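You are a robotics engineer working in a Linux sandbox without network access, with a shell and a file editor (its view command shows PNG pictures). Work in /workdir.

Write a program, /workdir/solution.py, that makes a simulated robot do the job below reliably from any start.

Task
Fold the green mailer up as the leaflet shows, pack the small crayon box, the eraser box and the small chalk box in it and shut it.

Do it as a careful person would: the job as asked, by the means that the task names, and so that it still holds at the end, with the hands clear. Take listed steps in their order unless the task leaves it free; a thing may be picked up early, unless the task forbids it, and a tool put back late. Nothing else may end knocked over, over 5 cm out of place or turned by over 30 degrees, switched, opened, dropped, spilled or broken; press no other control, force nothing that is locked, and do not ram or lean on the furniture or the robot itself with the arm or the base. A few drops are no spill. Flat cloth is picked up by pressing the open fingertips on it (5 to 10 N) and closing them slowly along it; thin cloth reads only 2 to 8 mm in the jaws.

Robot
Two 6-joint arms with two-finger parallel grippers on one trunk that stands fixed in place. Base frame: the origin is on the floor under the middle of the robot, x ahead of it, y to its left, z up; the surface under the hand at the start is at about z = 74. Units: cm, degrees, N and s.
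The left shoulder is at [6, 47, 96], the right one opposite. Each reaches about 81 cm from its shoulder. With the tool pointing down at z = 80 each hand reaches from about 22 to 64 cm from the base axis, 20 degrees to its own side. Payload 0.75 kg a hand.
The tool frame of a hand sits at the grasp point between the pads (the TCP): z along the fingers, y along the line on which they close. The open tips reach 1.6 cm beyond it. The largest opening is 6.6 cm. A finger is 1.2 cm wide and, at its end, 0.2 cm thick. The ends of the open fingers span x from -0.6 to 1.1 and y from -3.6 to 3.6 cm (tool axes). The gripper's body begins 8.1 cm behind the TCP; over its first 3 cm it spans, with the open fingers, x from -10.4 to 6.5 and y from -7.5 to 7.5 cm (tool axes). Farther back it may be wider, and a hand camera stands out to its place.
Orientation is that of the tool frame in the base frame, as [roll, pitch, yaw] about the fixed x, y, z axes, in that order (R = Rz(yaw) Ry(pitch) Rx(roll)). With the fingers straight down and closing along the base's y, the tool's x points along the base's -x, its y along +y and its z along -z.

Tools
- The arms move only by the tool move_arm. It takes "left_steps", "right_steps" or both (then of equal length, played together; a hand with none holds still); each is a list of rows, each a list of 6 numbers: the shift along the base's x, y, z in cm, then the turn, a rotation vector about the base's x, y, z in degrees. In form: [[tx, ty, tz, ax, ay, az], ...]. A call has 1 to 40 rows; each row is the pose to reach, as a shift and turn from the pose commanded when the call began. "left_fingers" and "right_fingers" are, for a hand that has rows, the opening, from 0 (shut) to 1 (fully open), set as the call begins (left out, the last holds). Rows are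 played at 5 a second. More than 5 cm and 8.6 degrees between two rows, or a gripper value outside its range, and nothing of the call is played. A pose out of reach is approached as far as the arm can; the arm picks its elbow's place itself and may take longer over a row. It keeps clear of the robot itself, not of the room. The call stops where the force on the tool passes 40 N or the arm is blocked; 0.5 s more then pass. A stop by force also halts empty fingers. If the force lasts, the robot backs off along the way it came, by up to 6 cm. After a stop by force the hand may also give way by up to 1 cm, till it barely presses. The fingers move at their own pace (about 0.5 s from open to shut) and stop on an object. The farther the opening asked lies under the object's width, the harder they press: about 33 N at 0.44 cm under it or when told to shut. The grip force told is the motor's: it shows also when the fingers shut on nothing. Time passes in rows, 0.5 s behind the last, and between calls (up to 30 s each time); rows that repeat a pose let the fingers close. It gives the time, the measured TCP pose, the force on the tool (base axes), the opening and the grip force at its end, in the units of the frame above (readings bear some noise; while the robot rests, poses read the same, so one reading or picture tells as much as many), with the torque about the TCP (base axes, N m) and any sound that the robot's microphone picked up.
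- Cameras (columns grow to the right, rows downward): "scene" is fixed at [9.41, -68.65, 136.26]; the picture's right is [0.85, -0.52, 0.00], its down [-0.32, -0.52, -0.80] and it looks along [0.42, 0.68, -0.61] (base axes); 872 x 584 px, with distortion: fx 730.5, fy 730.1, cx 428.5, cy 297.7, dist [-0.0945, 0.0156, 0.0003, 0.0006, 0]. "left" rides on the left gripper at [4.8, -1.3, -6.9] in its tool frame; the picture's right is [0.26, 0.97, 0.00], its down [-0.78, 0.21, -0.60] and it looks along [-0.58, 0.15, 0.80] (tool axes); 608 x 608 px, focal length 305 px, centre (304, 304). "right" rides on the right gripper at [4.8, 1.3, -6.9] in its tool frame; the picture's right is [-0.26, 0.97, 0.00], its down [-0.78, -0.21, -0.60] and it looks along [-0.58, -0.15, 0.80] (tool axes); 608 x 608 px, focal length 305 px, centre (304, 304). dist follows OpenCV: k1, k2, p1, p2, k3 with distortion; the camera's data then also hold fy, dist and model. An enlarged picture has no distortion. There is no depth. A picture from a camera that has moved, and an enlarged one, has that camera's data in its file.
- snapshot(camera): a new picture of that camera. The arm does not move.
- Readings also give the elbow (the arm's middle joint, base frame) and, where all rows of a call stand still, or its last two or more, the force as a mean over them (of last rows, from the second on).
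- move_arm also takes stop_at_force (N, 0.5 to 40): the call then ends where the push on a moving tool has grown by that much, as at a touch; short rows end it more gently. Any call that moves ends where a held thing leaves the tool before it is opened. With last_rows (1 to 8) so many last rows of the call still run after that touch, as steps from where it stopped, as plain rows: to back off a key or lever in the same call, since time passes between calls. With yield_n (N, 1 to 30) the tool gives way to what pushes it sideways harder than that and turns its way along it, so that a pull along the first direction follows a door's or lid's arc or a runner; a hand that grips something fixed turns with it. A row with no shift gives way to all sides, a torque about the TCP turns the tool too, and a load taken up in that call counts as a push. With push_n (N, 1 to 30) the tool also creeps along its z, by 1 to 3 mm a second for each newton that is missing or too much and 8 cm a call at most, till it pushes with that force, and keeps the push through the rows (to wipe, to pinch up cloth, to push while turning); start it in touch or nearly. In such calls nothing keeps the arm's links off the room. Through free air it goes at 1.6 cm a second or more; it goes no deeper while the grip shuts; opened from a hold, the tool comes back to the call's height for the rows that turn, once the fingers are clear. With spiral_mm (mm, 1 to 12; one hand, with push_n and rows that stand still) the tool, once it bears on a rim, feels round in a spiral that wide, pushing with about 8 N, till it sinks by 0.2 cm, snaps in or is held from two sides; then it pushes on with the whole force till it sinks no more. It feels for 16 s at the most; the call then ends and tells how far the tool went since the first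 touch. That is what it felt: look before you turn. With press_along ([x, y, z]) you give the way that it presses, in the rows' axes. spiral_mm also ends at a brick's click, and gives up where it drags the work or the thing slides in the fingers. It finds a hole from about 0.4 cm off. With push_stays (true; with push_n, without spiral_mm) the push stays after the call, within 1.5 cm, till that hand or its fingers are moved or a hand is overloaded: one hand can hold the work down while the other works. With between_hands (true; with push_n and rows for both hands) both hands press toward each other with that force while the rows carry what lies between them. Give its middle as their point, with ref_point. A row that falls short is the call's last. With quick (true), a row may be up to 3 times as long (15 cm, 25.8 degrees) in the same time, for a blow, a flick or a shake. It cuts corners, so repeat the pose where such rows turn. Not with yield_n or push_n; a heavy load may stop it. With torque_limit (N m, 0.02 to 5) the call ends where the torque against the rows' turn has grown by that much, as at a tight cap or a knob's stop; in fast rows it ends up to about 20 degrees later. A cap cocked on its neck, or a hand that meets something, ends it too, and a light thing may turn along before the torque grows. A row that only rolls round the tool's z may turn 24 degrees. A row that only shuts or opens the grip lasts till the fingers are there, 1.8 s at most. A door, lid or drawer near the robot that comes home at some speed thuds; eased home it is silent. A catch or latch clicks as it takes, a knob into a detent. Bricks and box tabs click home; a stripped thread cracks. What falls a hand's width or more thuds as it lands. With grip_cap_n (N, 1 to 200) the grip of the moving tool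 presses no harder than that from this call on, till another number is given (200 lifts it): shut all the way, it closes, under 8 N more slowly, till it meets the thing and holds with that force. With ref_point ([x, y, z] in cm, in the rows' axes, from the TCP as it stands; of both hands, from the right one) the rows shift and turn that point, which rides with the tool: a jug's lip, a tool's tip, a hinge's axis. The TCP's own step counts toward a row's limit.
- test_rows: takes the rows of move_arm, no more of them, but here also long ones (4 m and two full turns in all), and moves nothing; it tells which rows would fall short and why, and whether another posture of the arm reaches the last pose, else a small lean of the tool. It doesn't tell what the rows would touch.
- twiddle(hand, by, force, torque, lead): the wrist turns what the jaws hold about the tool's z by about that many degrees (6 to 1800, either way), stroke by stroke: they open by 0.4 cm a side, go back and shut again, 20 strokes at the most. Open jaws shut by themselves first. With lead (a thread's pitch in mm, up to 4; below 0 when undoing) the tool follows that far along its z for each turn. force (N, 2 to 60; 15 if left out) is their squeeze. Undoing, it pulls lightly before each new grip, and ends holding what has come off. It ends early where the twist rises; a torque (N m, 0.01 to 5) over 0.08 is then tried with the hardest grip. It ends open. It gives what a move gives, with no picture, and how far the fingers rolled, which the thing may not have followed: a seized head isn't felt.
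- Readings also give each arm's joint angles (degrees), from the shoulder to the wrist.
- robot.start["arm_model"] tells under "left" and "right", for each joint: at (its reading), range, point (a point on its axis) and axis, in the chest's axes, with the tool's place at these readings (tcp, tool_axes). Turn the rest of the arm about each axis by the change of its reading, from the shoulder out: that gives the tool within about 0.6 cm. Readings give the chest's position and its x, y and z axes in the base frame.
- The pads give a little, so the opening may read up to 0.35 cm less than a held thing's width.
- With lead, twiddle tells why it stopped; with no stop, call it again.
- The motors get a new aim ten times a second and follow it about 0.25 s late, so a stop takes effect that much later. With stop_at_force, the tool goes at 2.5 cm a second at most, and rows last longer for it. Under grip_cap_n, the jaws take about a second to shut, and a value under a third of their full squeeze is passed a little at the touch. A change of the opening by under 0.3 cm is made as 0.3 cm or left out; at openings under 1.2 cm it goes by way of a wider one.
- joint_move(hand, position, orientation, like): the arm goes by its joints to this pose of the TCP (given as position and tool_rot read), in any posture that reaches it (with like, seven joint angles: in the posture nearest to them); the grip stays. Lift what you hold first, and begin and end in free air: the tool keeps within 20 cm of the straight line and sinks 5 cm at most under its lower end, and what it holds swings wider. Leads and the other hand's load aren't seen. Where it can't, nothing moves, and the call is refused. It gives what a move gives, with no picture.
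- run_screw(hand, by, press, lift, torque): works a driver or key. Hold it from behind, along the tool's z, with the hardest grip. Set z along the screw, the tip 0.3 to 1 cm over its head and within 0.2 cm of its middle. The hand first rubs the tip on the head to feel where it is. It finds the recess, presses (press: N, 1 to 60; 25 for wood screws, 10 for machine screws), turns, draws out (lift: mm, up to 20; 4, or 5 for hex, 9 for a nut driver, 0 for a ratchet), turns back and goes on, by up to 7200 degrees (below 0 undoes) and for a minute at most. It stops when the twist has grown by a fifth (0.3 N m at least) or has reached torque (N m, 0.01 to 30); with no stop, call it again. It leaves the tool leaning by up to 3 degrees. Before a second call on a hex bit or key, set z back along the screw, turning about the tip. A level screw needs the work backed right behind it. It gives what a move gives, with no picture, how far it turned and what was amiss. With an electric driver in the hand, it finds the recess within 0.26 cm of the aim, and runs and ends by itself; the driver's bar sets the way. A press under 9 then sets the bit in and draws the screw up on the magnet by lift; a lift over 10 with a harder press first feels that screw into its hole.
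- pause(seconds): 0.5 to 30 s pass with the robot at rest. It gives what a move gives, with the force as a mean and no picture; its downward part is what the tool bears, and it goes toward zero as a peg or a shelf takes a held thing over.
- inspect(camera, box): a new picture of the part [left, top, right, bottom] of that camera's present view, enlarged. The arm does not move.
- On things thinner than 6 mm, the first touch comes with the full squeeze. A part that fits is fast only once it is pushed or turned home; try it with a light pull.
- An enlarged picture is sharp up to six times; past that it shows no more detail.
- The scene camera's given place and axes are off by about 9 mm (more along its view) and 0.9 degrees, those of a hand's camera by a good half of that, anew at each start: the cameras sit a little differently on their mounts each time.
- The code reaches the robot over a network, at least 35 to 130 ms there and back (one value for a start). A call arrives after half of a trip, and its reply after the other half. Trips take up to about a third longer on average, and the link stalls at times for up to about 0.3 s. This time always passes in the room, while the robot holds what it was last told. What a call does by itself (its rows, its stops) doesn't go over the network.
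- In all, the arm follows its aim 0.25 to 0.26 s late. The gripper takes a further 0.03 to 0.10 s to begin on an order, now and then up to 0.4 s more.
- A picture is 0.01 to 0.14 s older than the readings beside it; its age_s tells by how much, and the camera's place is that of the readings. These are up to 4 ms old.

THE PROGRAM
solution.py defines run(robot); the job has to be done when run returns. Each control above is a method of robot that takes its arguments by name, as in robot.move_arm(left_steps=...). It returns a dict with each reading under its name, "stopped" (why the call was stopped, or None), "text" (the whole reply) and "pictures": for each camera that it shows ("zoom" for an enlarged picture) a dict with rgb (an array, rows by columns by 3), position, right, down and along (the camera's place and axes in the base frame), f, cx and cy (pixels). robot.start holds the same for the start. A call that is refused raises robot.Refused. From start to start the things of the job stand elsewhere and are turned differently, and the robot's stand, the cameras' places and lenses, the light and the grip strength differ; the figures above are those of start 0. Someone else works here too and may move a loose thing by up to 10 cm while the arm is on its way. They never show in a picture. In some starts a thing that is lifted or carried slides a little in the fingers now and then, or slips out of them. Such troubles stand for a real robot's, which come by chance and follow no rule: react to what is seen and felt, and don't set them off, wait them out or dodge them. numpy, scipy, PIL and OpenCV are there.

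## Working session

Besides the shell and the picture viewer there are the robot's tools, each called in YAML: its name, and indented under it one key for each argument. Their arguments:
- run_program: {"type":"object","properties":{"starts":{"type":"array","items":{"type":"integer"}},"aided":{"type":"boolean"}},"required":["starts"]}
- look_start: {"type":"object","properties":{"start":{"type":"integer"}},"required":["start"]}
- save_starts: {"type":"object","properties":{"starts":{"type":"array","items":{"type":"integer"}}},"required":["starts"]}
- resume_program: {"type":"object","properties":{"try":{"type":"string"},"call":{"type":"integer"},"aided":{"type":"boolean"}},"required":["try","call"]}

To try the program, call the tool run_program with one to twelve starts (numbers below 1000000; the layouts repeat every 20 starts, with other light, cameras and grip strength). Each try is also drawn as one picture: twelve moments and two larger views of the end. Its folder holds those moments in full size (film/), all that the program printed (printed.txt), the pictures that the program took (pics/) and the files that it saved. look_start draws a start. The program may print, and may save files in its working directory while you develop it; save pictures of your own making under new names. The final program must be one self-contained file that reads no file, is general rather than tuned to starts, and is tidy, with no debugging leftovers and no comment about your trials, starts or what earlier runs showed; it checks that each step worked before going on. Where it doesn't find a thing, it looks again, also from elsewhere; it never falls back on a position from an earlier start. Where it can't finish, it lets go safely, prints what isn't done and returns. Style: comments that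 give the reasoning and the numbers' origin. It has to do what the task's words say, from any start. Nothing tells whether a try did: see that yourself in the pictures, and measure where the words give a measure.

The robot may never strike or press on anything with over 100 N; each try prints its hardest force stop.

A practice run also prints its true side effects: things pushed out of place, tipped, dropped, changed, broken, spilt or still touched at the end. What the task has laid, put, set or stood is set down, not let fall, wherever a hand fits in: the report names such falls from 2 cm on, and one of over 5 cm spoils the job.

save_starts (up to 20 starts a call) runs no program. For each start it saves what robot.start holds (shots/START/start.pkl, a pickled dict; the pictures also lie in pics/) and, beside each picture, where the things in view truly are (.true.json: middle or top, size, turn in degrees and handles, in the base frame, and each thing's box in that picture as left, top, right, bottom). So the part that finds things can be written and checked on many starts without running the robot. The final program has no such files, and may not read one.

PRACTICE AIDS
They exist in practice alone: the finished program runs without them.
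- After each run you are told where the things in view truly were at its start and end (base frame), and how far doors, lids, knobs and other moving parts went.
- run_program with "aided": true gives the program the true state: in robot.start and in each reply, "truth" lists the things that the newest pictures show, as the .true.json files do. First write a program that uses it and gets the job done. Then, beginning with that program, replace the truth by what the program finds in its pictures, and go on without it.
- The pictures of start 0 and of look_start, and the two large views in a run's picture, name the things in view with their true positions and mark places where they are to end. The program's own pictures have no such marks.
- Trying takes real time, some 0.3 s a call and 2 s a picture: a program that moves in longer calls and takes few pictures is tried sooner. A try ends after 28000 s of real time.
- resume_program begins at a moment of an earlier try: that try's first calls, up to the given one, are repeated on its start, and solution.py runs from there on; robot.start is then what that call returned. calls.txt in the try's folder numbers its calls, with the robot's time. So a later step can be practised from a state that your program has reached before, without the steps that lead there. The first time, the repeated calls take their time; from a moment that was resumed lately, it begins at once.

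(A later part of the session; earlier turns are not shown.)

View /workdir/runs/090_start85/film.png

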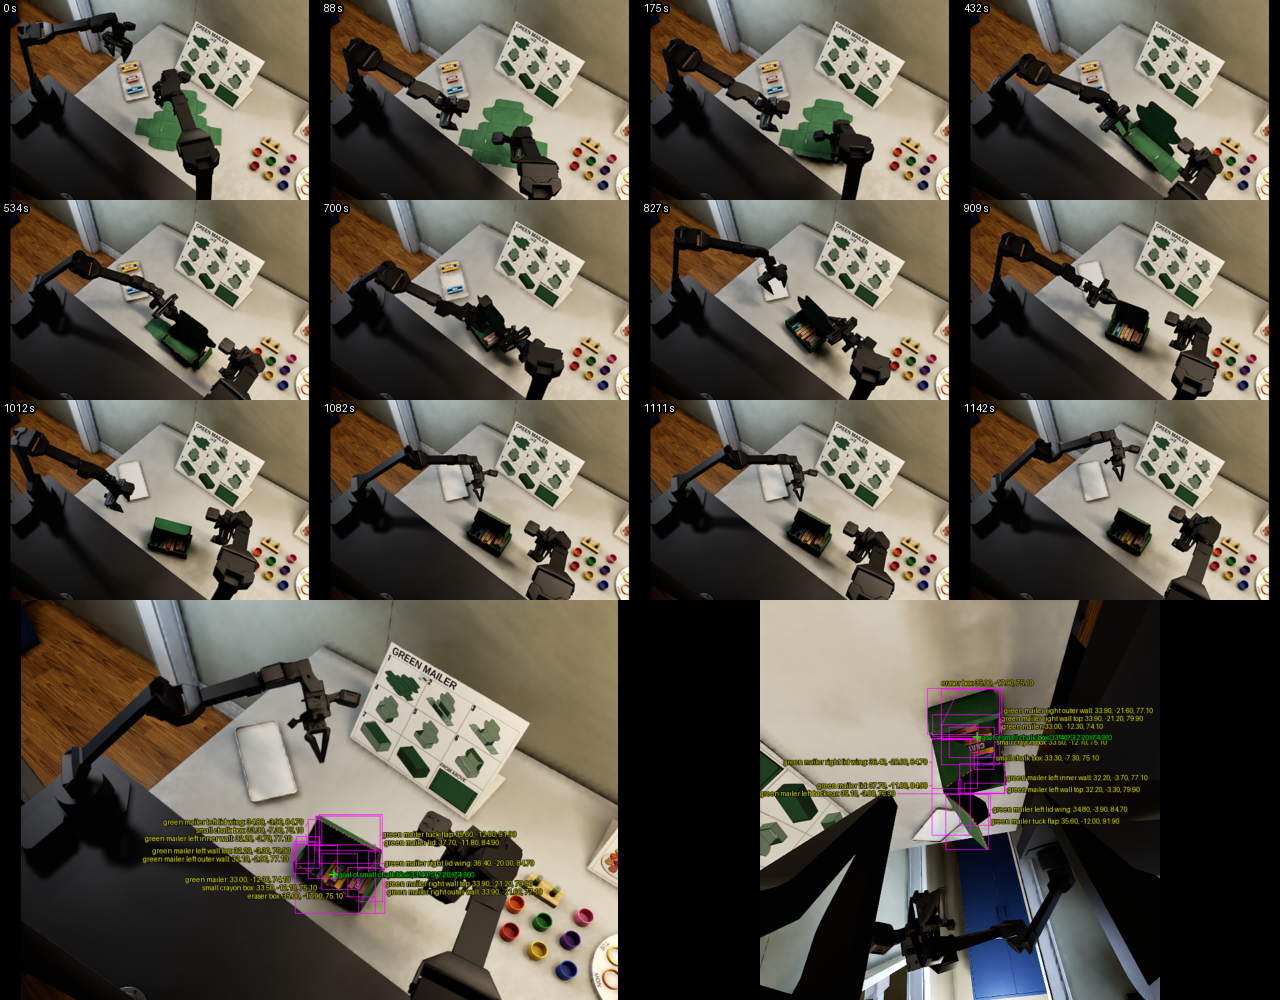

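```bash
cd /workdir; cat src/l_close.py
```

```text
from k_pack import *

# ----------------------------------------------------------------------------------------------
# Wings, tuck and lid
# ----------------------------------------------------------------------------------------------

# Here the left arm reaches round its wing, and at CLOSING the right one.
LEFT_WING, CLOSING = on_table(34, -10, -102), on_table(33, -11, -76)

# (wing's angle, hand's turn) on the way of a wing, and of the last push, which goes further if need be.
WING_PATH = ((-25, 20), (0, 18), (35, 8), (65, -2), (95, -12), (125, -24))


def lid_part(name, lid, **angles):
    return folded({"back": 90, "lid": lid, **angles})[name]


def wing_push(side, angle, yaw):
    point = lid_part("wingR", 0, wingR=angle)((8.26 + 3.9, 16.66, -0.35))
    return sided(side, Pose(point, rz(yaw) @ ry(42) @ CAM_RIGHT))


def fold_wing(work, side, least=None):
    """The other hand keeps the lid upright by its tuck, and shut fingers push the wing round. Under 87 degrees
    it would land on the side wall and over 105 on the boxes. It keeps 0.6 of its fold, and the stretched left
    arm falls 17 degrees short. The pictures give the right wing's angle to 3 degrees, but the left one's up
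    to 12 too small, so less counts as enough there. `least` asks for more at the first look."""
    wing, (push, enough) = "wing" + END[side], (165, 79) if side == "left" else (148, 87)
    for needed in (least or enough, enough, enough, enough):
        work.hold(OTHER[side], "tuck", LEFT_WING if side == "left" else CLOSING)
        work.approach(side, sided(side, WATCH), FULL_OPENING, wing)
        angle = work.angles[wing]
        if angle > needed:
            return
        if angle > 70:
            push = min(175, push + 93 - angle)
        path = [wing_push(side, *k) for k in WING_PATH if k[0] > angle - 50] + [wing_push(side, push, 26 - 0.39 * push)]
        work.go({side: work.route(side, backed(path[0], 5)) + path[:1]}, {side: 0}, free=True)
        for pose in path[1:]:
            work.go({side: pose.shifted(work.lag(side, 1.2))}, step=1.5)
        work.go({side: path[-1].shifted(work.lag(side, 1.2))}, rest=SETTING_ROWS)
        clear = wing_push(side, 70, -5)
        work.go({side: [path[-2], path[-3], clear, backed(clear, 8)]}, step=1.5, free=True)
        work.angles[wing] = 93
    raise Trouble(f"the {side} wing does not stay in")


def backstop(y):
    return sided("left", Pose((2.5, y, 3.2), rz(42) @ ry(57) @ CAM_FRONT))


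def set_backstop(work):
    """The left fingers stand behind the back wall, or bending the tuck and the lid would push the mailer away."""
    if not near(work.at("left"), backstop(5.75), 0.7, 5):
        work.go({"left": work.route("left", backstop(8).shifted(-8, 0, 0)) + [backstop(7)]}, {"left": 0}, free=True)
        work.go({"left": backstop(5.75)}, step=1)


def clear_backstop(work):
    work.go({"left": [backstop(7.5), backstop(8.5).shifted(-8, 0, 1), Pose((-21, 4, 12), backstop(0).R)]}, step=2, free=True)


def fold_tuck(work):
    """The hand rolls the tuck to 108 degrees, as far as the wings let it; it springs back to 57."""
    for _ in range(3):
        if work.angles["tuck"] > 40:
            return
        work.hold("right", "tuck", CLOSING)
        work.approach("left", sided("left", WATCH), FULL_OPENING)
        set_backstop(work)
        rolled = [grip("right", "tuck", dict(back=90, tuck=a)) for a in (20, 45, 70, 90, 108)]
        work.go({"right": [pose.shifted(0, 0, -0.3) for pose in rolled]}, step=2, rest=SETTING_ROWS)
        work.go({"right": rolled[3:1:-1]}, step=2)
        work.open_and_leave("right", 2.0, 9)
        work.angles["tuck"] = 57
        work.look("tuck", hands=("right",))
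    check(work.angles["tuck"] > 40, "the tuck does not stay bent")


CAGE = 4.3

# (lid's angle, tuck's angle, hand's pitch): the tuck is bent far enough to pass inside of the front wall.
CAGE_PATH = ((5, 105, -12), (18, 110, -6), (33, 111, 4), (41, 111, 10), (48, 111, 16), (55, 111, 22), (62, 110, 28))


def cage(lid, tuck, pitch):
    """One fingertip lies on the tuck and the other, CAGE from it, on the lid: so the hand sets both angles."""
    top, flap = lid_part("lid", lid), lid_part("tuck", lid, tuck=tuck)
    corner, across = top((-1, 20.93, 0)), rx(pitch) @ (0, CAGE, 0)
    on_top, on_flap = corner - top.R[:, 2] * CARD / 2, corner - flap.R[:, 2] * CARD / 2
    down_flap, _ = np.linalg.solve(np.c_[flap.R[1:, 1], top.R[1:, 1]], (on_top - on_flap - across)[1:])
    return Pose(on_flap + min(down_flap, 4.1) * flap.R[:, 1] + across / 2, rx(pitch) @ CAM_RIGHT)


def lid_press(lid, pitch, opening):
    """The same hand, placed by the fingertip that lies on the lid."""
    return finger_at(lid_part("lid", lid)((-1, 17.16, -CARD / 2)), rx(pitch) @ CAM_RIGHT, opening, (0, 1, 0))


def come_from_above(work, goal, opening):
    start = work.at("right")
    start = start.shifted(0, 0, max(0, 23 - start.p[2]))
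    work.go({"right": [start] + work.swing("right", start, goal.shifted(0, 0, 4)) + [goal]}, {"right": opening}, free=True)


def swing_lid_down(work):
    """Returns whether the finger felt the lid go all the way down."""
    lid, tuck = work.angles["lid"], work.angles["tuck"]
    set_backstop(work)
    if lid < 65:
        path = [cage(lid, t, max(-12, lid + t / 2 - 88)) for t in (tuck - 15, tuck + 10, max(tuck + 15, 90))]
        path += [cage(*k) for k in CAGE_PATH if k[0] > lid + 3]
        come_from_above(work, path[0], CAGE)
        work.go({"right": path[1:3]}, step=1)
        for k in range(3, len(path)):
            work.go({"right": path[k]}, step=1)
            # The creases hold the hand back by up to 1.2 cm; a wing that has landed on a side wall by more.
            if np.linalg.norm(work.lag("right", 3)) > 1.8:
                work.go({"right": path[k - 1::-1] + [path[0].shifted(0, 0, 6)]}, step=2, free=True)
                clear_backstop(work)
                return False
        work.go({"right": lid_press(72, 24, CAGE)}, step=1)
    else:
        come_from_above(work, lid_press(55, 9, 4.8), 4.8)
    # From 72 degrees on the front wall keeps the tuck in, and the finger that did so can leave.
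    path = [lid_press(*k, 4.8) for k in ((80, 9), (88, -5), (91, -15))]
    work.go({"right": path}, {"right": 4.8}, step=1)
    # The tuck's edge meets the bottom 3 degrees beyond level, so the lid can't be pressed in too far: the finger
    # presses on till it no longer follows, at about 15 N. A tuck or wing that stands on a box keeps it 0.8 cm higher.
    for deeper in (0.7, 0.3, 0.3, 0.3, 0.3):
        before = work.tip("right").p[2]
        work.go({"right": work.at("right").shifted(0, 0, -deeper)}, step=0.5, rest=5)
        if before - work.tip("right").p[2] < 0.4 * deeper:
            break
    home = work.tip("right").p[2] < path[-1].p[2] + 0.3
    log("press", work.tip("right").p[2] - path[-1].p[2])
    work.go({"right": [work.at("right").shifted(0, 0, z) for z in (1.5, 9)]}, step=1.5, free=True)
    work.angles.update(lid=90, tuck=91)
    clear_backstop(work)
    return home


def shut_lid(work):
    """The lid has to be felt to go home, and be seen to stay there: from 85 degrees on the walls hide its outline.
    Each time that it is held up, the wings have to look further in to be spared another push."""
    for least in (88, 92, 96):
        home = swing_lid_down(work)
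        work.watch(*SIDE)
        work.call("pause", seconds=5)
        work.look("lid", or_else=[dict(lid=40, tuck=70), dict(lid=5, tuck=57)])
        if home and work.angles["lid"] > 83.5:
            return
        if work.angles["lid"] < 25:
            work.angles["tuck"] = 60
            for side in SIDE:
                fold_wing(work, side, least)
            fold_tuck(work)
    raise Trouble("the lid does not stay shut")
```

```bash
cd /workdir; cat src/g_work.py; cat src/z_run.py
```

```text
from f_survey import *

# ----------------------------------------------------------------------------------------------
# Working on the mailer. Poses from here on are in the mailer's axes; they are written for the
# right hand and mirrored for the left.
# ----------------------------------------------------------------------------------------------

END = {"left": "L", "right": "R"}

# Fingers straight down, named by the side that the hand's camera is on.
CAM_LEFT, CAM_FRONT, CAM_RIGHT, CAM_BACK = (rz(a) @ DOWN for a in (0, 90, 180, -90))

# From here a hand's camera has the whole mailer in view, also with the lid upright.
WATCH = Pose((21, 0, 13), ry(25) @ CAM_RIGHT)

# Where a hand takes a panel to hold the mailer (flat coordinates), and the creases' angles then.
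GRIPS = {
    "front": (Pose((3.5, -7.75, 0), rx(90) @ ry(28) @ CAM_LEFT), dict(front=84)),
    "lid": (Pose((7.0, 14.15, 0), attitude((-sin(55), -cos(55), 0), (-cos(55), sin(55), 0))), dict(back=92, lid=0)),
    "tuck": (Pose((6.2, 23.73, 0), attitude((-sin(75), -cos(75), 0), (-cos(75), sin(75), 0))), dict(back=90, lid=0, tuck=0)),
}

# A crease gives back a third of its fold, and takes about 5 s to set.
SETTING_ROWS = 24


def sided(side, pose):
    if side == "right":
        return pose
    mirror = np.diag([-1.0, 1, 1])
    return Pose(mirror @ pose.p, mirror @ pose.R @ np.diag([1.0, -1, 1]))


def finger_at(point, R, opening, outward):
    """Tip pose that puts the inner edge of one fingertip on `point`: that of the finger on the `outward` side."""
    y = R[:, 1] * np.sign(R[:, 1] @ np.asarray(outward, float))
    return Pose(np.asarray(point, float) - y * opening / 2, R)


def grip(side, part, angles):
    return sided(side, folded(angles)[part] @ GRIPS[part][0])


class Work(Rig):
    """The robot and what it believes of the mailer: its pose `box` and its creases' `angles`."""

    def __init__(self, robot):
        super().__init__(robot)
        self.box, self.angles = None, dict.fromkeys(NAMES[1:], 0.0)
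        self.cast, self.curled, self.laid = np.zeros(2), set(), set()

    def go(self, paths, fingers=None, **options):
        self.move({s: [self.box @ p for p in (path if isinstance(path, list) else [path])] for s, path in paths.items()},
                  fingers, **options)

    def at(self, side):
        return self.box.inv() @ self.hands[side].aim

    def tip(self, side):
        return self.box.inv() @ self.hands[side].tip

    def lag(self, side, most):
        """By how much a pushing hand stays behind its aim."""
        lag = self.at(side).p - self.tip(side).p
        return lag * min(1, most / (np.linalg.norm(lag) + 1e-9))

    def swing(self, side, start, goal):
        return [self.box.inv() @ p for p in self.hands[side].swing(self.box @ start, self.box @ goal)]

    def route(self, side, goal):
        """Waypoints to `goal` that do all turning beyond the hand's own end of the mailer."""
        def outside(pose):
            x, y, z = sided(side, pose).p
            return Pose((-SIDE[side] * max(x, 21), max(y, -3), max(z, 11)), pose.R)

        start = outside(self.at(side))
        return [start] + self.swing(side, start, outside(goal)) + [goal]

    def travel(self, side, goal, opening):
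        self.go({side: self.route(side, goal)}, {side: opening}, free=True)

    def look(self, *creases, hands=tuple(SIDE), or_else=()):
        """Fits the model anew. The named creases may be far from what was believed, and `or_else` lists
        other sets of angles that the last action may have left. Returns how far the mailer has moved."""
        views, fits = [self.view(c) for c in ("scene", *hands) if c not in self.holding], []
        for other in ({}, *or_else):
            pose, angles = climb(views, self.box, {**self.angles, **other}, creases)
            doubts = {n: 6 if n in creases else 2 for n in angles}
            fits.append(Fit([copy(v) for v in views], pose, angles, (0.6, 0.6, 0.01, 0.01, 0.01, 2), (0.1, 0.2), doubts))
        fit = max(fits, key=lambda f: f.support - len(f.against))
        note(self, views, creases, fits, fit)
        check(fit.support > 80 and fit.agreement > 0.5, "the mailer does not look as it should")
        moved = vec(1, 0.2) @ self.box.gap(fit.pose)
        self.box, self.angles = on_table(*fit.pose.p[:2], fit.pose.yaw), fit.angles
        return moved

    def approach(self, side, goal, opening, *creases):
        """Goes to `goal`, just short of the work, and looks from there."""
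        self.travel(side, goal, opening)
        check(self.look(*creases) < 3, "the mailer has moved")

    def watch(self, *sides):
        self.go({s: self.route(s, sided(s, WATCH)) for s in sides}, dict.fromkeys(sides, FULL_OPENING), free=True)

    def open_and_leave(self, side, opening, distance=8):
        tip = self.tip(side)
        self.holding.pop(side, None)
        self.go({side: tip}, {side: opening}, rest=2, grip_cap_n=200)
        self.go({side: backed(tip, distance)}, step=2, free=True)

    def shut_on_card(self, side, pose):
        """The card reads 0.2 cm between the pads."""
        self.go({side: pose}, {side: 0}, rest=3, grip_cap_n=200)
        check(0.08 < self.hands[side].opening < 0.5, "the fingers missed the card")

    def let_go(self):
        for side, part in list(self.holding.items()):
            if part == "front":
                # Friction keeps the wall up to 11 degrees beyond where it springs to: it is left at the inner end of that band.
                self.go({side: [grip(side, part, dict(front=a)) for a in (92, 88)]}, step=1)
                self.angles["front"] = 86
            self.open_and_leave(side, 3.5)
            self.watch(side)

    def hold(self, side, part, place):
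        """The hand takes the mailer by that panel, slides it to `place` and keeps it down on the table."""
        if self.holding.get(side) != part:
            self.let_go()
            self.approach(side, backed(grip(side, part, self.angles), 8), 3.0 if part == "front" else 5.0, "front", "back")
            pose = grip(side, part, self.angles)
            self.go({side: [backed(pose, 5), pose]}, step=2, free=True)
            self.shut_on_card(side, pose)
            self.holding[side] = part
            self.angles.update(GRIPS[part][1])
            self.go({side: grip(side, part, self.angles).shifted(0, 0, -0.1 - self.hands[side].depth(5))}, step=1)
        if not near(self.box, place, 1.0, 3):
            in_hand, stops = self.hands[side].tip.inv() @ self.box, [place]
            if side == "right" and self.angles["outerL"] < 35 and abs(wrap(place.yaw - self.box.yaw)) > 4:
                # The flat left flap may end within 1 cm of the tray and would hook it in a turn: that is made farther off.
                stops[:0] = [on_table(p.p[0], place.p[1] - 2.5, p.yaw) for p in (self.box, place)]
            try:
                self.move({side: [stop @ self.at(side) for stop in stops]}, step=2)
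            finally:
                box = self.hands[side].tip @ in_hand
                self.box = on_table(*box.p[:2], box.yaw)
            check(self.hands[side].opening > 0.08, "the mailer slipped out of the fingers")

    def withdraw(self):
        """Both hands let go of the mailer and draw back along their fingers, the holding one last."""
        for side in sorted(SIDE, key=lambda s: s in self.holding):
            x, y, z = self.tip(side).p
            if abs(x) < 20 and abs(y) < 27 and z < 22 or z < 6:
                self.open_and_leave(side, max(self.hands[side].opening, 2.5 * (self.hands[side].opening > 0.08)))
            self.holding.pop(side, None)

    def recover(self):
        """After trouble the hands get clear, and the mailer is looked at afresh."""
        self.withdraw()
        if self.angles["back"] < 20:
            self.move({s: hand.swing(hand.aim, park(s)) for s, hand in self.hands.items()}, free=True)
            blank, share = find_blank([self.view("scene")])
            self.box = blank if share > 0.6 else self.box
        else:
            with suppress(Trouble):
                self.look(*NAMES[1:], hands=())
            self.watch(*SIDE)
        self.look(*NAMES[1:])
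from l_close import *

# ----------------------------------------------------------------------------------------------
# The job, in the leaflet's order
# ----------------------------------------------------------------------------------------------


def find_mailer(work):
    work.box = survey(work)


STEPS = [
    ("find the flat mailer", find_mailer),
    ("fold the front wall up", raise_front),
    ("fold the back wall up", raise_back),
    ("fold the left ears in", fold_ears, "left"),
    ("fold the right ears in", fold_ears, "right"),
    ("roll the right side wall", fold_side, "right"),
    ("roll the left side wall", fold_side, "left"),
    *((f"pack the {item.name}", pack, item) for item in ITEMS),
    ("leave the wings room beside the boxes", make_room),
    ("fold the left wing in", fold_wing, "left"),
    ("fold the right wing in", fold_wing, "right"),
    ("fold the tuck", fold_tuck),
    ("shut the lid", shut_lid),
]


def attempt(work, name, step, *arguments):
    """Each step first looks at what is left of it, so it can be begun again after trouble,
    which includes a picture that gives a fit nothing to work on."""
    for again in range(6):
        try:
            if again and work.box:
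                work.recover()
            step(work, *arguments)
            return True
        except (Trouble, ValueError, cv2.error) as trouble:
            log("TROUBLE", trouble)
            print(f"Trouble at '{name}': {trouble}")
            stop_here()
    return False


def give_up(work, steps):
    try:
        if work.box:
            work.withdraw()
        work.move({s: hand.tip.shifted(0, 0, max(0, 98 - hand.tip.p[2])) for s, hand in work.hands.items()}, step=2)
    except Trouble as trouble:
        print("The hands may not be clear:", trouble)
    print("Not done:", "; ".join(name for name, *_ in steps))


def run(robot):
    work = Work(robot)
    for k, step in enumerate(STEPS):
        if not attempt(work, *step):
            return give_up(work, STEPS[k:])
    print("The mailer is folded, packed and shut.")
```

```bash
cd /workdir; cat src/e_rig.py; cat src/d_hands.py; cat dev/ex.py; cat dev/harness_full.py
```

```text
from d_hands import *

# ----------------------------------------------------------------------------------------------
# Moving and looking
# ----------------------------------------------------------------------------------------------


class Trouble(Exception):
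    """A step did not work."""


def check(condition, complaint):
    if not condition:
        raise Trouble(complaint)


def attitude(along, camera_side):
    """Tool axes with the fingers pointing `along` and the hand's camera toward `camera_side`."""
    z = unit(along)
    x = unit(np.asarray(camera_side, float) - z * (z @ np.asarray(camera_side, float)))
    return np.c_[x, np.cross(z, x), z]


def backed(pose, distance):
    return pose @ Pose((0, 0, -distance))


def strides(length, step, first, last):
    """Shares of a leg done after each row. A path ends slowly, or the joints would coast on."""
    for n in range(1, 1000):
        k = np.arange(n)
        d = np.min([np.full(n, step), 1.2 + 1.2 * k if first else k + step, 0.35 + 0.7 * k[::-1] if last else k + step], 0)
        if d.sum() >= length:
            return np.cumsum(d) / d.sum()


class Rig:
    def __init__(self, robot):
        self.robot = robot
        self.hands = {side: Hand(side, robot.start) for side in SIDE}
        self.scene = View(robot.start["pictures"]["scene"]).pose
        self.holding = {}
        self.heard = ""

    def call(self, name, **arguments):
        try:
            reply = getattr(self.robot, name)(**arguments)
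        except self.robot.Refused as refusal:
            raise Trouble(f"{name} was refused: {refusal}") from None
        if "left_position" in reply:
            for hand in self.hands.values():
                hand.take(reply)
        self.heard += "".join(line for line in reply.get("text", "").splitlines() if line.startswith("heard"))
        return reply

    def move(self, paths, fingers=None, step=4.0, free=False, rest=0, **options):
        """Takes the hands' tips through their waypoints ({side: [poses]}) at `step` cm a row, then
        lets `rest` rows pass. `free` says that they end touching nothing."""
        paths = {s: p if isinstance(p, list) else [p] for s, p in paths.items()}
        legs = max(map(len, paths.values()))
        paths = {s: [self.hands[s].aim] * (1 + legs - len(p)) + p for s, p in paths.items()}
        tips = {s: [] for s in paths}
        for k in range(legs):
            # A row may go 5 cm or turn 8.6 degrees.
            length = np.max([p[k].gap(p[k + 1]) * vec(1, 5 / 8.6) for p in paths.values()])
            for s, p in paths.items():
                tips[s] += [p[k].toward(p[k + 1], t) for t in strides(length, step, k == 0, k == legs - 1)]
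        tips = {s: t + t[-1:] * rest for s, t in tips.items()}
        grips = {s + "_fingers": float(np.clip(w / FULL_OPENING, 0, 1)) for s, w in (fingers or {}).items()}
        for _ in range(10):
            if any(tips.values()):
                tips = self.play(tips, {**grips, **options})
        check(not any(tips.values()), "the hands keep being stopped on their way")
        for s in paths if free else ():
            self.hands[s].learn()

    def play(self, tips, options):
        """One call of at most 40 rows; returns the tip poses that are still to do."""
        before = {s: dict(vars(self.hands[s])) for s in tips}
        try:
            reply = self.call("move_arm", **{s + "_steps": self.hands[s].rows(t[:40]) for s, t in tips.items()}, **options)
        except Trouble:
            for s in tips:
                vars(self.hands[s]).update(before[s])
            raise
        stopped, count = reply["stopped"], len(next(iter(tips.values())))
        short = re.search(r"\(row (\d+):.*?short by ([\d.]+) cm and ([\d.]+) degrees", reply["text"])
        if not stopped and not short:
            return {s: t[40:] for s, t in tips.items()}
        ways = {s: tips.get(s, [self.hands[s].aim] * count) for s in (SIDE if stopped else tips)}
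        for s in ways:
            self.hands[s].halted()
        if stopped:
            # Card that slides off a pushing finger counts as a lost load too: both hands then take up their ways again.
            lost = re.search(r"row (\d+) \((\w+) hand\): the held thing left", stopped)
            check(lost and lost[2] not in self.holding, stopped)
            done = int(lost[1]) - 1
        else:
            # A row that falls short ends the call. If little is missing, the hands go on with the rows beyond it.
            check(float(short[2]) < 1.5 and float(short[3]) < 8, "a pose is out of reach")
            done = last = int(short[1]) - 1
            while done < count and all(near(t[done], t[last], 1.5, 4) for t in ways.values()):
                done += 1
        return {s: [self.hands[s].aim.toward(t[done], k) for k in (0.33, 0.67)] + t[done:]
                for s, t in ways.items() if done < count}

    def view(self, camera):
        view = View(self.call("snapshot", camera=camera)["pictures"][camera])
        view.pose = self.scene if camera == "scene" else self.hands[camera].camera_at(self.hands[camera].joints)
        return view
from c_vision import *

# ----------------------------------------------------------------------------------------------
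# The hands: where they truly are, and how to get them where they should be
# ----------------------------------------------------------------------------------------------
# All planning is done for the "tip" pose: the tool's axes, with the origin in the middle between
# the very ends of the fingers.

NOMINAL_TIP = Pose((0.35, 0, 1.7))

# The ends of the fingers' rail, the camera, and the bracket opposite to it.
GRIPPER_CORNERS = np.array([(x, y, -9.3) for x in (-2.8, 2) for y in (-7.5, 7.5)] + [(6.1, 0, -9.6), (-11.5, 0, -12)])

# Standard deviations of what differs anew at each start: joint zeros (degrees), the arm's foot and
# the camera's mount (cm, degrees).
ERROR_SPREAD = np.r_[[1.0, 1.0, 1.0, 2.5, 2.5, 3.0], [0.6] * 3, [0.4] * 3, [0.6] * 3, [0.6] * 3]


def give(side, q):
    """How far each joint sags under the arm's weight, and how far friction makes it trail its command
    (degrees; fitted to commands and readings). The shoulder's grow with the arm's overhang."""
    overhang = np.linalg.norm((forward(side, q)((0, 0, -11)) - shoulder(side))[:2]) / 50
    return vec(0, 1.4 * overhang, 0.41, 0, 0, 0), vec(0.34, 0.06 + 0.7 * overhang, 0.46, 0.13, 0.1, 0.32)


class Hand:
    """Commands lead the joints by what they sag and trail. The commanded pose, which the robot doesn't
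    tell, and a factor on the friction are learnt from the readings."""

    def __init__(self, side, reply):
        self.side = side
        self.errors = np.zeros(len(ERROR_SPREAD))
        self.take(reply)
        self.mount = self.reading.inv() @ View(reply["pictures"][side]).pose
        self.tip_in_camera = self.mount.inv() @ NOMINAL_TIP
        self.friction = 1.0
        self.doubt = np.diag([0] * 6 + [0.2]) ** 2
        self.halted()

    def take(self, reply):
        roll, pitch, yaw = reply[self.side + "_tool_rot"]
        self.reading = Pose(reply[self.side + "_position"], rz(yaw) @ ry(pitch) @ rx(roll))
        self.joints = inverse(self.side, self.reading)
        self.opening = reply[self.side + "_grip_width"]
        self.force = vec(*reply.get(self.side + "_mean force", reply[self.side + "_force"]))

    def foot(self, errors):
        at = Pose(shoulder(self.side))
        return at @ nudge(errors[6:12]) @ at.inv()

    def camera_at(self, joints, errors=None):
        e = self.errors if errors is None else errors
        return self.foot(e) @ forward(self.side, joints + e[:6]) @ self.mount @ nudge(e[12:])

    @property
    def tip(self):
        return self.camera_at(self.joints) @ self.tip_in_camera

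    def tool_for(self, tip):
        return self.foot(self.errors).inv() @ tip @ (self.mount @ nudge(self.errors[12:]) @ self.tip_in_camera).inv()

    def joints_for(self, tip):
        return inverse(self.side, self.tool_for(tip)) - self.errors[:6]

    def swing(self, start, goal):
        """Waypoints on the way that the joints take by themselves: it turns the wrist the way that it can."""
        a, b = self.joints_for(start), self.joints_for(goal)
        n = 1 + int(np.abs(b - a).max() / 30)
        return [Pose(start.toward(goal, k / n).p, (self.camera_at(a + (b - a) * k / n) @ self.tip_in_camera).R)
                for k in range(1, n + 1)]

    def reaches(self, tip):
        """Short of the stretched elbow (60.6 cm), of the straight wrist, of the rolls' stops and of
        the robot's platform, which ends at x = 17 and z = 83."""
        q, (x, _, z) = self.joints_for(tip), tip(GRIPPER_CORNERS).T
        return (wrist_distance(self.side, self.tool_for(tip)) < 59 and q[1] < 66 and 14 < q[4] < 122
                and max(abs(q[3]), abs(q[5])) < 170 and np.all((x > 18.7) | (z > 84.7)))

    def depth(self, force):
        """How far below a thing the aim has to lie to press on it with that force. The soft shoulder
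        gives 36 N a cm with the hand 32 cm out, and a quarter of that twice as far out."""
        return force * np.sum((self.aim.p - shoulder(self.side))[:2] ** 2) / 36000

    def rows(self, tips):
        """The rows of a call that takes the tip through `tips`, which count as commanded from now on."""
        before, first, rows = self.joints_for(self.aim), self.command, []
        for tip in tips:
            q = self.joints_for(tip)
            sag, play = give(self.side, q)
            self.lead = np.clip(self.lead + (q - before) / 0.08, -1, 1)
            self.command = forward(self.side, q - sag + self.lead * play * self.friction)
            rows.append([*map(float, self.command.p - first.p), *map(float, rotvec(self.command.R @ first.R.T))])
            before = q
        way = vec(1, 0.3) @ self.aim.gap(tips[-1])
        self.doubt += np.diag(vec(1, 1, 1.5, 2, 2, 2, 0.2) * (0.025 + 0.002 * way)) ** 2
        self.aim = tips[-1]
        return rows

    def learn(self):
        """At rest in free air: a Kalman step on how far the reading is from the expected one."""
        def apart(a, b):
            return np.r_[a.p - b.p, rotvec(b.R.T @ a.R)]

        q = self.joints_for(self.aim)
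        sag, play = give(self.side, q)
        expected = forward(self.side, q)
        H = np.c_[np.eye(6), apart(forward(self.side, q - np.trunc(self.lead) * play), expected)]
        gain = self.doubt @ H.T @ np.linalg.inv(H @ self.doubt @ H.T + np.diag([0.07] * 3 + [0.25] * 3) ** 2)
        x = gain @ apart(self.reading, expected)
        self.doubt -= gain @ H @ self.doubt
        self.command = Pose(self.command.p + x[:3], self.command.R @ rot(x[3:6]))
        self.friction = np.clip(self.friction + x[6], 0.5, 1.6)
        self.aim = self.tip

    def halted(self):
        """After a stop the command is anchored anew, so that it holds the hand where it has got to."""
        self.command = forward(self.side, self.joints - give(self.side, self.joints)[0])
        self.aim, self.lead = self.tip, np.zeros(6)
        self.doubt += np.diag([0.5] * 3 + [0.7] * 3 + [0]) ** 2


def calibrate(hands, sightings, blank):
    """Least squares for both arms' errors and the blank's pose. A sighting is (side, joint readings,
    the camera's pose over the blank as the picture gives it, weights of that pose)."""
    n = len(ERROR_SPREAD)
    sides = list(hands)

    def split(x):
        return {s: x[3 + i * n:3 + (i + 1) * n] for i, s in enumerate(sides)}

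    def misfit(x):
        errors, over = split(x), on_table(*x[:3]).inv()
        out = [e / ERROR_SPREAD for e in errors.values()]
        for side, joints, seen, weights in sightings:
            camera = over @ hands[side].camera_at(joints, errors[side])
            out.append(weights @ np.r_[camera.p - seen.p, rotvec(camera.R @ seen.R.T)])
        return np.concatenate(out)

    start = np.r_[blank.p[:2], blank.yaw, np.concatenate([hands[s].errors for s in sides])]
    result = least_squares(misfit, start, loss="soft_l1", f_scale=2.0, max_nfev=25)
    for side, errors in split(result.x).items():
        hands[side].errors = errors
    return on_table(*result.x[:3])
from dv import *
import importlib, traceback
for _f in sorted(glob.glob('/workdir/src/[g-z]_*.py')): globals().update({k:v for k,v in vars(importlib.import_module(os.path.basename(_f)[:-3])).items() if not k.startswith('__')})
TN={'front':'front wall','back':'back wall','lid':'lid','tuck':'tuck flap'}
for _e,_s in (('L','left'),('R','right')): TN.update({'earF'+_e:_s+' front ear','earB'+_e:_s+' back ear','outer'+_e:_s+' outer wall','top'+_e:_s+' wall top','inner'+_e:_s+' inner wall','wing'+_e:_s+' lid wing'})
class S: tol=2.5; ang={}; things={}; troubles=0; limit=99; t0=time.time(); inside=False
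def ang(name):
    t=tget('green mailer '+name); return t['now'] if t else None
def changed():
    out=[]
    for k,n in TN.items():
        a=ang(n)
        if a is not None and abs(a-S.ang.get(k,0))>S.tol: S.ang[k]=a; out.append(f'{k}={a:.0f}')
    for t in Dev.truth or []:
        if 'now' not in t and 'centre' in t and t['name'].split()[-1] in ('mailer','box','tray'):
            v=np.r_[t['centre'],t.get('yaw',0)/5,t.get('tilt',0)/5]; n=t['name'].replace('small ','').replace('green ','').split()[0]
            if n not in S.things or np.abs(v-S.things[n]).max()>0.35:
                S.things[n]=v; out.append(f"{n}({t['centre'][0]},{t['centre'][1]},{t['centre'][2]},{t.get('yaw',0):.0f},{t.get('tilt',0):.0f})")
    return ' '.join(out)
def caller():
    for f in traceback.extract_stack()[::-1]:
        if f.name not in ('caller','move','go','logged_move','note','look','travel','approach'): return f'{f.name}:{f.lineno}'
_move=Rig.move
def logged_move(self,paths,fingers=None,**kw):
    self.robot.save()
    try: _move(self,paths,fingers,**kw)
    finally:
        R=self.box.R.T if self.box else np.eye(3); s=[]
        for k in paths:
            h=self.hands[k]
            if not kw.get('free'): s.append(f"{k[0]} e{(R@(h.tip.p-h.aim.p)).round(1)} F{(R@h.force).round(0)} w{h.opening}")
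        c=changed()
        if s or c: log(caller(),' | '.join(s),c)
Rig.move=logged_move
def note(work,views,creases,fits,fit):
    t=tget('green mailer'); d=(fit.pose.p[:2]-t['centre'][:2]).round(2) if t else None
    tr={k:ang(n) for k,n in TN.items()}
    bad={k:(round(fit.angles[k]),round(a)) for k,a in tr.items() if a is not None and (abs(fit.angles[k]-a)>7 or k in creases[:4])}
    log('LOOK',caller(),len(views),fit.support,f'{fit.agreement:.2f}',[f.support-len(f.against) for f in fits] if len(fits)>1 else '','moved',work.box.inv()(fit.pose.p)[:2].round(1),f'{wrap(fit.pose.yaw-work.box.yaw):.0f}',
        'off',d,f"{wrap(fit.pose.yaw-t['yaw']):.1f}" if t else f'at {fit.pose.p[:2]} {fit.pose.yaw:.0f}',bad if t else {k:round(fit.angles[k]) for k in creases})
    os.makedirs('looks',exist_ok=True)
    pickle.dump(dict(cams=[(Dev.n-len(views)+i+1,c) for i,c in enumerate(work.cams[-len(views):])],box=work.box,angles=work.angles,creases=creases,truth=(t,tr),fit=(fit.pose,fit.angles)),open(f'looks/{Dev.n}.pkl','wb'))
builtins.note=note
_view=Rig.view
def logged_view(self,camera):
    v=_view(self,camera); self.cams=getattr(self,'cams',[])[-3:]+[(camera,v.pose)]; return v
Rig.view=logged_view
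def stop_here():
    S.troubles+=1
    if S.troubles>S.limit: raise SystemExit('too many troubles')
builtins.stop_here=stop_here
def begin(robot,run=None,n=0,limit=99):
    robot=Dev(robot,n); S.ang={}; S.things={}; S.troubles=0; S.limit=limit; S.t0=time.time()
    if run is None: rig=Work(robot)
    else:
        rig=load(run,n); rig.robot=robot; rig.__class__=Work
    Dev.obj=rig
    return rig
def finish(rig):
    rig.robot.save(); log('END',changed(),f'{time.time()-S.t0:.0f}s cpu {time.process_time():.0f}',Dev.spent)
def zoom(rig,half=120,at=(0,0,5)):
    v=View(dict(rig.robot.start['pictures']['scene']) if 'scene' in rig.robot.start.get('pictures',{}) else rig.robot.snapshot(camera='scene')['pictures']['scene'])
    u,w=v.project(rig.box(at)); u=np.clip(u,half*1.5,872-half*1.5); w=np.clip(w,half,584-half)
    rig.call('inspect',camera='scene',box=[int(u-half*1.5),int(w-half),int(u+half*1.5),int(w+half)])
builtins.zoom=zoom
def truth_off(name,pose):
    t=tget(name) or tget('small '+name)
    return f"{(pose.p-np.array(t['centre'])+(0,0,0.8)).round(2)} {(pose.yaw-t['yaw'])%180-90:.1f}" if t else None
builtins.truth_off=truth_off
def proceed(work,first=0,last=99):
    for k,step in list(enumerate(STEPS))[first:last+1]:
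        work.step=k; log('STEP',k,step[0])
        if not attempt(work,*step): return give_up(work,STEPS[k:])
def resume(robot,cands,limit=3):
    """cands: (run, call, first, last); picks the one whose readings match"""
    def miss(c):
        w=load(c[0],c[1]); return sum(np.linalg.norm(w.hands[s].reading.p-robot.start[s+'_position']) for s in SIDE)
    c=min(cands,key=miss); work=begin(robot,c[0],c[1],limit); log('RESUME',c,round(miss(c),2))
    vars(work).setdefault('curled',set(c[4:])); vars(work).setdefault('laid',set())
    try: proceed(work,c[2],c[3])
    except SystemExit: pass
    zoom(work,80); finish(work)
import sys; sys.path.insert(0,'/workdir/dev')
from ex import *
def run(robot):
    work=begin(robot,limit=6)
    try: proceed(work)
    except SystemExit: pass
    zoom(work,80); finish(work)
```

```bash
cd /workdir; cat dev/lg; dev/lg 230 090 85 | awk 'NR>0' | tail -150 | head -100; ls runs/090_start85 | head -30
```

```text
#!/bin/bash
# lg width run-prefix [start]
cd /workdir/runs; d=$(ls -d [0-9]* | tail -1); [ -n "$2" ] && d=$(ls -d $2*_start${3:-*} | head -1); echo $d; sed -E 's/  */ /g; s/\[ /[/g; s/ \]/]/g; s/np.float64//g; s/\. / /g; s/\.\]/]/g; s/-0([] ])/0\1/g; /(lay_in|take|make_room|leave_m)/!s/ (crayon|eraser|chalk|supply)\([^)]*\)//g' $d/log.txt | cut -c1-${1:-230}
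[335] pick 3.50 [-0.01 0.1 0.04] -0.14 1.00 off [-0.41 -0.34 0.1] -0.4
[335] gaps 3.80 3.50
[337] pick 0 [-0.02 -0.01 -0.02] 0.14 1.00 off [-0.4 -0.32 0.08] -0.3
[338] pick:107 front=90
[339] pick 0 [0 0 -0.07] -0.15 1.00 off [-0.4 -0.32 0.01] -0.5
[341] pick:109 l e[0 0.2 0.1] F[-1 -2 1] w4.12 
[342] take:200 eraser(48.5,26.5,81.1,-33,1)
[343] swing_to:28
[344] in hand [-0.02 -0.07 -0.15] [0.76 0.21 -0.09] 1.00
[345] lay_in:156 eraser(32.9,-13.3,83.1,-15,21)
[346] lay_in:158 l e[0.1 0.1 0] F[-7 -4 1] w4.12 eraser(33.2,-13.5,78.2,-14,18)
[347] lay_in:160 l e[0.2 0.1 0.4] F[-4 -5 3] w4.12 lid=1 eraser(33.1,-13.6,76.0,-14,17)
[348] lay_in:161 l e[0.4 0.1 0.6] F[4 2 3] w4.12 eraser(33.1,-13.7,75.8,-16,15)
[349] lay_in:163 l e[-0.1 -0.2 -0.4] F[5 2 -3] w4.62 eraser(33.1,-13.8,75.1,-16,0)
[354] inside [('eraser box', 1407, array([2.5, 7])), ('chalk box', 39, array([4.5, 5.4])), ('crayon box', 0, 0)]
[354] STEP 8 pack the chalk box
[357] LOOK pack:211 2 378 0.93 moved [0.1 -0.2] 0 off [-0.8 -0.42] 0.0 {'topR': (81, 94), 'innerR': (94, 85)}
[359] seek chalk box [43.4 19.93 74.57] 56.41 0.96
[361] pick 3.50 [0.02 -0.07 -0.02] 0.19 1.00 off [-0.67 -0.15 0.16] -0.4
[361] gaps 5.00 5.00
[363] pick 0 [0.02 -0.13 -0.09] 0.10 0.97 off [-0.78 -0.1 0.06] -0.3
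[365] pick 0 [-0.02 -0.04 -0.1] 0.21 0.96 off [-0.8 -0.05 -0.04] -0.1
[367] pick:109 l e[0 -0.1 -0.2] F[0 0 2] w3.52 
[368] take:200 chalk(44.1,20.0,81.2,-33,1)
[369] swing_to:28
[370] in hand [-0.04 0.82 0.06] [1.19 0.14 0.24] 1.00
[371] lay_in:156 chalk(35.6,-4.2,83.4,-18,22)
[372] lay_in:158 l e[0.1 0 0.1] F[-6 -5 0] w3.52 chalk(35.9,-4.3,78.9,-19,19)
[373] lay_in:160 l e[0.2 0 0.2] F[-5 -3 2] w3.52 chalk(35.9,-4.4,76.3,-18,17)
[374] lay_in:161 l e[0.4 0.1 0.4] F[5 2 6] w3.52 
[375] lay_in:163 l e[-0.1 0.1 0] F[7 5 -3] w4.04 mailer(33.9,-8.6,74.1,-106,0) chalk(35.8,-4.1,75.1,-16,0)
[380] inside [('eraser box', 1375, array([2.3, 6.8])), ('chalk box', 1258, array([-6.9, 4.8])), ('crayon box', 0, 0)]
[380] STEP 9 pack the crayon box
[383] LOOK pack:211 2 392 0.94 moved [-0.1 -0.3] 0 off [-0.84 -0.33] -0.8 {'topR': (80, 94), 'innerR': (94, 86)}
[385] seek crayon box [53.4 33.32 74.42] 57.86 0.89
[387] pick 3.50 [0.22 0.18 0.03] -1.31 1.00 off [-0.36 -0.47 0.05] -0.5
[387] gaps 5.00 5.00
[389] pick 0 [-0.04 0.02 -0.06] 0.06 0.99 off [-0.32 -0.44 -0.02] -0.4
[391] pick 0 [-0.02 0 -0.04] 0.05 0.98 off [-0.31 -0.42 -0.05] -0.3
[393] pick:109 l e[-0.1 0.1 0] F[1 -4 1] w4.92 
[394] take:200 crayon(53.6,33.5,81.1,-33,0)
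[395] swing_to:28
[396] in hand [-0.04 -0.11 -0.09] [0.68 0.4 0.38] 0.97
[397] lay_in:156 crayon(34.0,-8.4,83.2,-16,15)
[398] lay_in:158 l e[0 0 0] F[-6 -4 1] w4.92 crayon(34.2,-8.5,79.3,-16,12)
[399] lay_in:160 l e[0.1 0 0.2] F[-6 -5 1] w4.92 crayon(34.1,-8.6,76.9,-16,9)
[400] lay_in:161 l e[0 0 0.1] F[1 0 1] w4.92 crayon(34.1,-8.4,76.4,-16,9)
[401] lay_in:163 l e[0 0 0] F[-1 -2 1] w5.42 crayon(34.3,-8.4,75.1,-16,0)
[406] inside [('eraser box', 1340, array([2.7, 7])), ('chalk box', 1177, array([-6.8, 4.7])), ('crayon box', 2181, array([-2.9, 2.1]))]
[406] STEP 10 leave the wings room beside the boxes
[410] room [0 0 0] [array([2.6, 7 , 3.7]), array([-6.75, -3.2 , 4.8]), array([-2.9, 2.1, 5])]
[410] STEP 11 fold the left wing in
[411] open_and_leave:108 r e[0 0 0] F[-1 2 -1] w3.48 
[417] LOOK hold:129 3 634 0.91 moved [-0.4 0.3] 1 off [-0.48 -0.04] -0.2 {'topR': (80, 94)}
[419] shut_on_card:113 r e[-0.1 0 -0.1] F[2 -2 0] w0.2 
[420] hold:135 r e[-0.1 0.1 0.3] F[3 -3 5] w0.2 
[421] hold:142 r e[-0.3 -0.2 0.3] F[1 -3 3] w0.2 lid=-2 tuck=4 mailer(33.8,-9.5,74.3,-102,2)
[424] LOOK fold_wing:31 2 414 0.93 moved [0.5 -0.5] -1 off [-0.56 -0.58] -0.4 {'wingL': (3, 0), 'topR': (79, 94), 'innerR': (94, 86)}
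[426] fold_wing:40 l e[-0.1 0.2 0.1] F[4 8 -2] w0.0 wingL=5
[427] fold_wing:40 l e[-0.6 0.8 0.2] F[1 7 -2] w0.0 wingL=16 mailer(33.2,-9.9,74.3,-98,1)
[428] fold_wing:40 l e[-0.8 1 0.1] F[0 6 -2] w0.0 wingL=56
[429] fold_wing:40 l e[-0.3 0.3 0] F[1 4 -2] w0.0 wingL=102 mailer(33.6,-9.8,74.3,-100,1)
[430] fold_wing:40 l e[-0.1 0 -0.1] F[-5 -3 1] w0.0 wingL=125
[431] fold_wing:40 l e[0.1 -0.1 0.1] F[-4 -3 1] w0.0 wingL=157 mailer(34.0,-9.7,74.3,-102,2)
[432] fold_wing:41 l e[0 -0.1 -0.2] F[0 -1 2] w0.0 
[433] fold_wing:43 wingL=92
[436] LOOK fold_wing:31 2 395 0.95 moved [0.1 0.2] 0 off [-0.65 -0.57] -0.4 {'wingL': (93, 92), 'topR': (78, 94), 'innerR': (95, 86)}
[436] STEP 12 fold the right wing in
[437] open_and_leave:108 r e[0 0 0] F[2 -2 1] w3.5 tuck=1 mailer(34.1,-9.7,74.1,-102,0)
[443] LOOK hold:129 3 723 0.86 moved [-0.2 0.1] -1 off [-0.5 -0.41] -1.0 {'topL': (86, 94), 'topR': (78, 94), 'innerR': (95, 86)}
[445] shut_on_card:113 l e[0.1 0 0] F[-2 -3 1] w0.2 
[446] hold:135 l e[0.1 0.3 0.6] F[1 4 6] w0.2 
[447] hold:142 l e[-0.1 0.2 0.5] F[1 5 -1] w0.2 lid=1 mailer(34.1,-10.5,74.2,-76,0)
[450] LOOK fold_wing:31 2 438 0.96 moved [0.1 0.6] 0 off [-0.76 -0.24] -0.3 {'topL': (86, 94), 'innerL': (92, 85), 'topR': (78, 94), 'wingR': (4, 0)}
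[452] fold_wing:40 r e[0 0 -0.1] F[0 6 -2] w0.0 
[453] fold_wing:40 r e[0.4 0.3 -0.1] F[2 6 -2] w0.0 wingR=16 mailer(33.5,-10.5,74.1,-78,0)
[454] fold_wing:40 r e[0.7 0.5 -0.1] F[2 6 0] w0.0 wingR=48
[455] fold_wing:40 r e[0.4 0.1 -0.1] F[2 3 -2] w0.0 wingR=104
[456] fold_wing:40 r e[0.1 -0.1 -0.1] F[1 2 -2] w0.0 wingR=137 mailer(33.5,-10.7,74.1,-76,0)
[457] fold_wing:40 r e[-0.1 -0.1 0] F[1 -4 1] w0.0 wingR=160
[458] fold_wing:41 r e[-0.2 -0.1 0.1] F[0 -2 2] w0.0 
[459] fold_wing:43 wingR=93
[462] LOOK fold_wing:31 2 393 0.96 moved [0 -0.5] 1 off [-0.63 -0.2] -0.8 {'topL': (85, 94), 'innerL': (93, 85), 'topR': (78, 94), 'innerR': (95, 86), 'wingR': (93, 93)}
[462] STEP 13 fold the tuck
[463] open_and_leave:108 l e[0 0 0.2] F[3 2 -3] w3.48 
[469] LOOK hold:129 3 750 0.86 moved [0 0] 1 off [-0.64 -0.17] -0.3 {'topL': (84, 94), 'innerL': (93, 85), 'topR': (77, 94), 'innerR': (95, 86)}
[471] shut_on_card:113 r e[0 0 0] F[0 3 0] w0.2 
[472] hold:135 r e[-0.1 0.2 0.4] F[1 0 5] w0.2 lid=-2
[475] LOOK fold_tuck:69 2 381 0.97 moved [0 0] 0 off [-0.61 -0.27] -0.3 {'topL': (84, 94), 'innerL': (93, 85), 'topR': (76, 94), 'innerR': (95, 86)}
[477] set_backstop:56 l e[-0.1 -0.1 -0.1] F[7 4 -3] w0.0 
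[479] fold_tuck:72 r e[-0.3 -0.1 0.4] F[2 -5 7] w0.2 lid=6 tuck=100 mailer(34.1,-10.4,74.2,-71,0)
[480] fold_tuck:73 r e[-0.3 0 0] F[0 -1 0] w0.2 lid=4 tuck=66
[481] open_and_leave:108 r e[0 0.2 0] F[1 -3 2] w2.0 tuck=58
[484] LOOK fold_tuck:76 2 330 0.80 moved [-0.2 1.1] 3 off [0 0.05] 0.2 {'tuck': (61, 58), 'topL': (84, 94), 'innerL': (93, 86), 'innerR': (95, 86)}
[484] STEP 14 shut the lid
[485] set_backstop:55 mailer(33.7,-10.5,74.1,-70,0)
[486] set_backstop:56 l e[0 -0.1 -0.1] F[6 5 -3] w0.0 
[488] swing_lid_down:114 r e[0.1 0.1 0.3] F[-3 7 3] w4.32 tuck=77
[489] swing_lid_down:116 r e[0.1 0.1 0.5] F[-2 5 5] w4.32 tuck=100
[490] swing_lid_down:116 r e[0.1 0.1 0.6] F[-3 3 4] w4.32 lid=12 tuck=114
calls.txt
film
film.png
log.txt
looks
pics
printed.txt
solution.py
st
texts.txt
```

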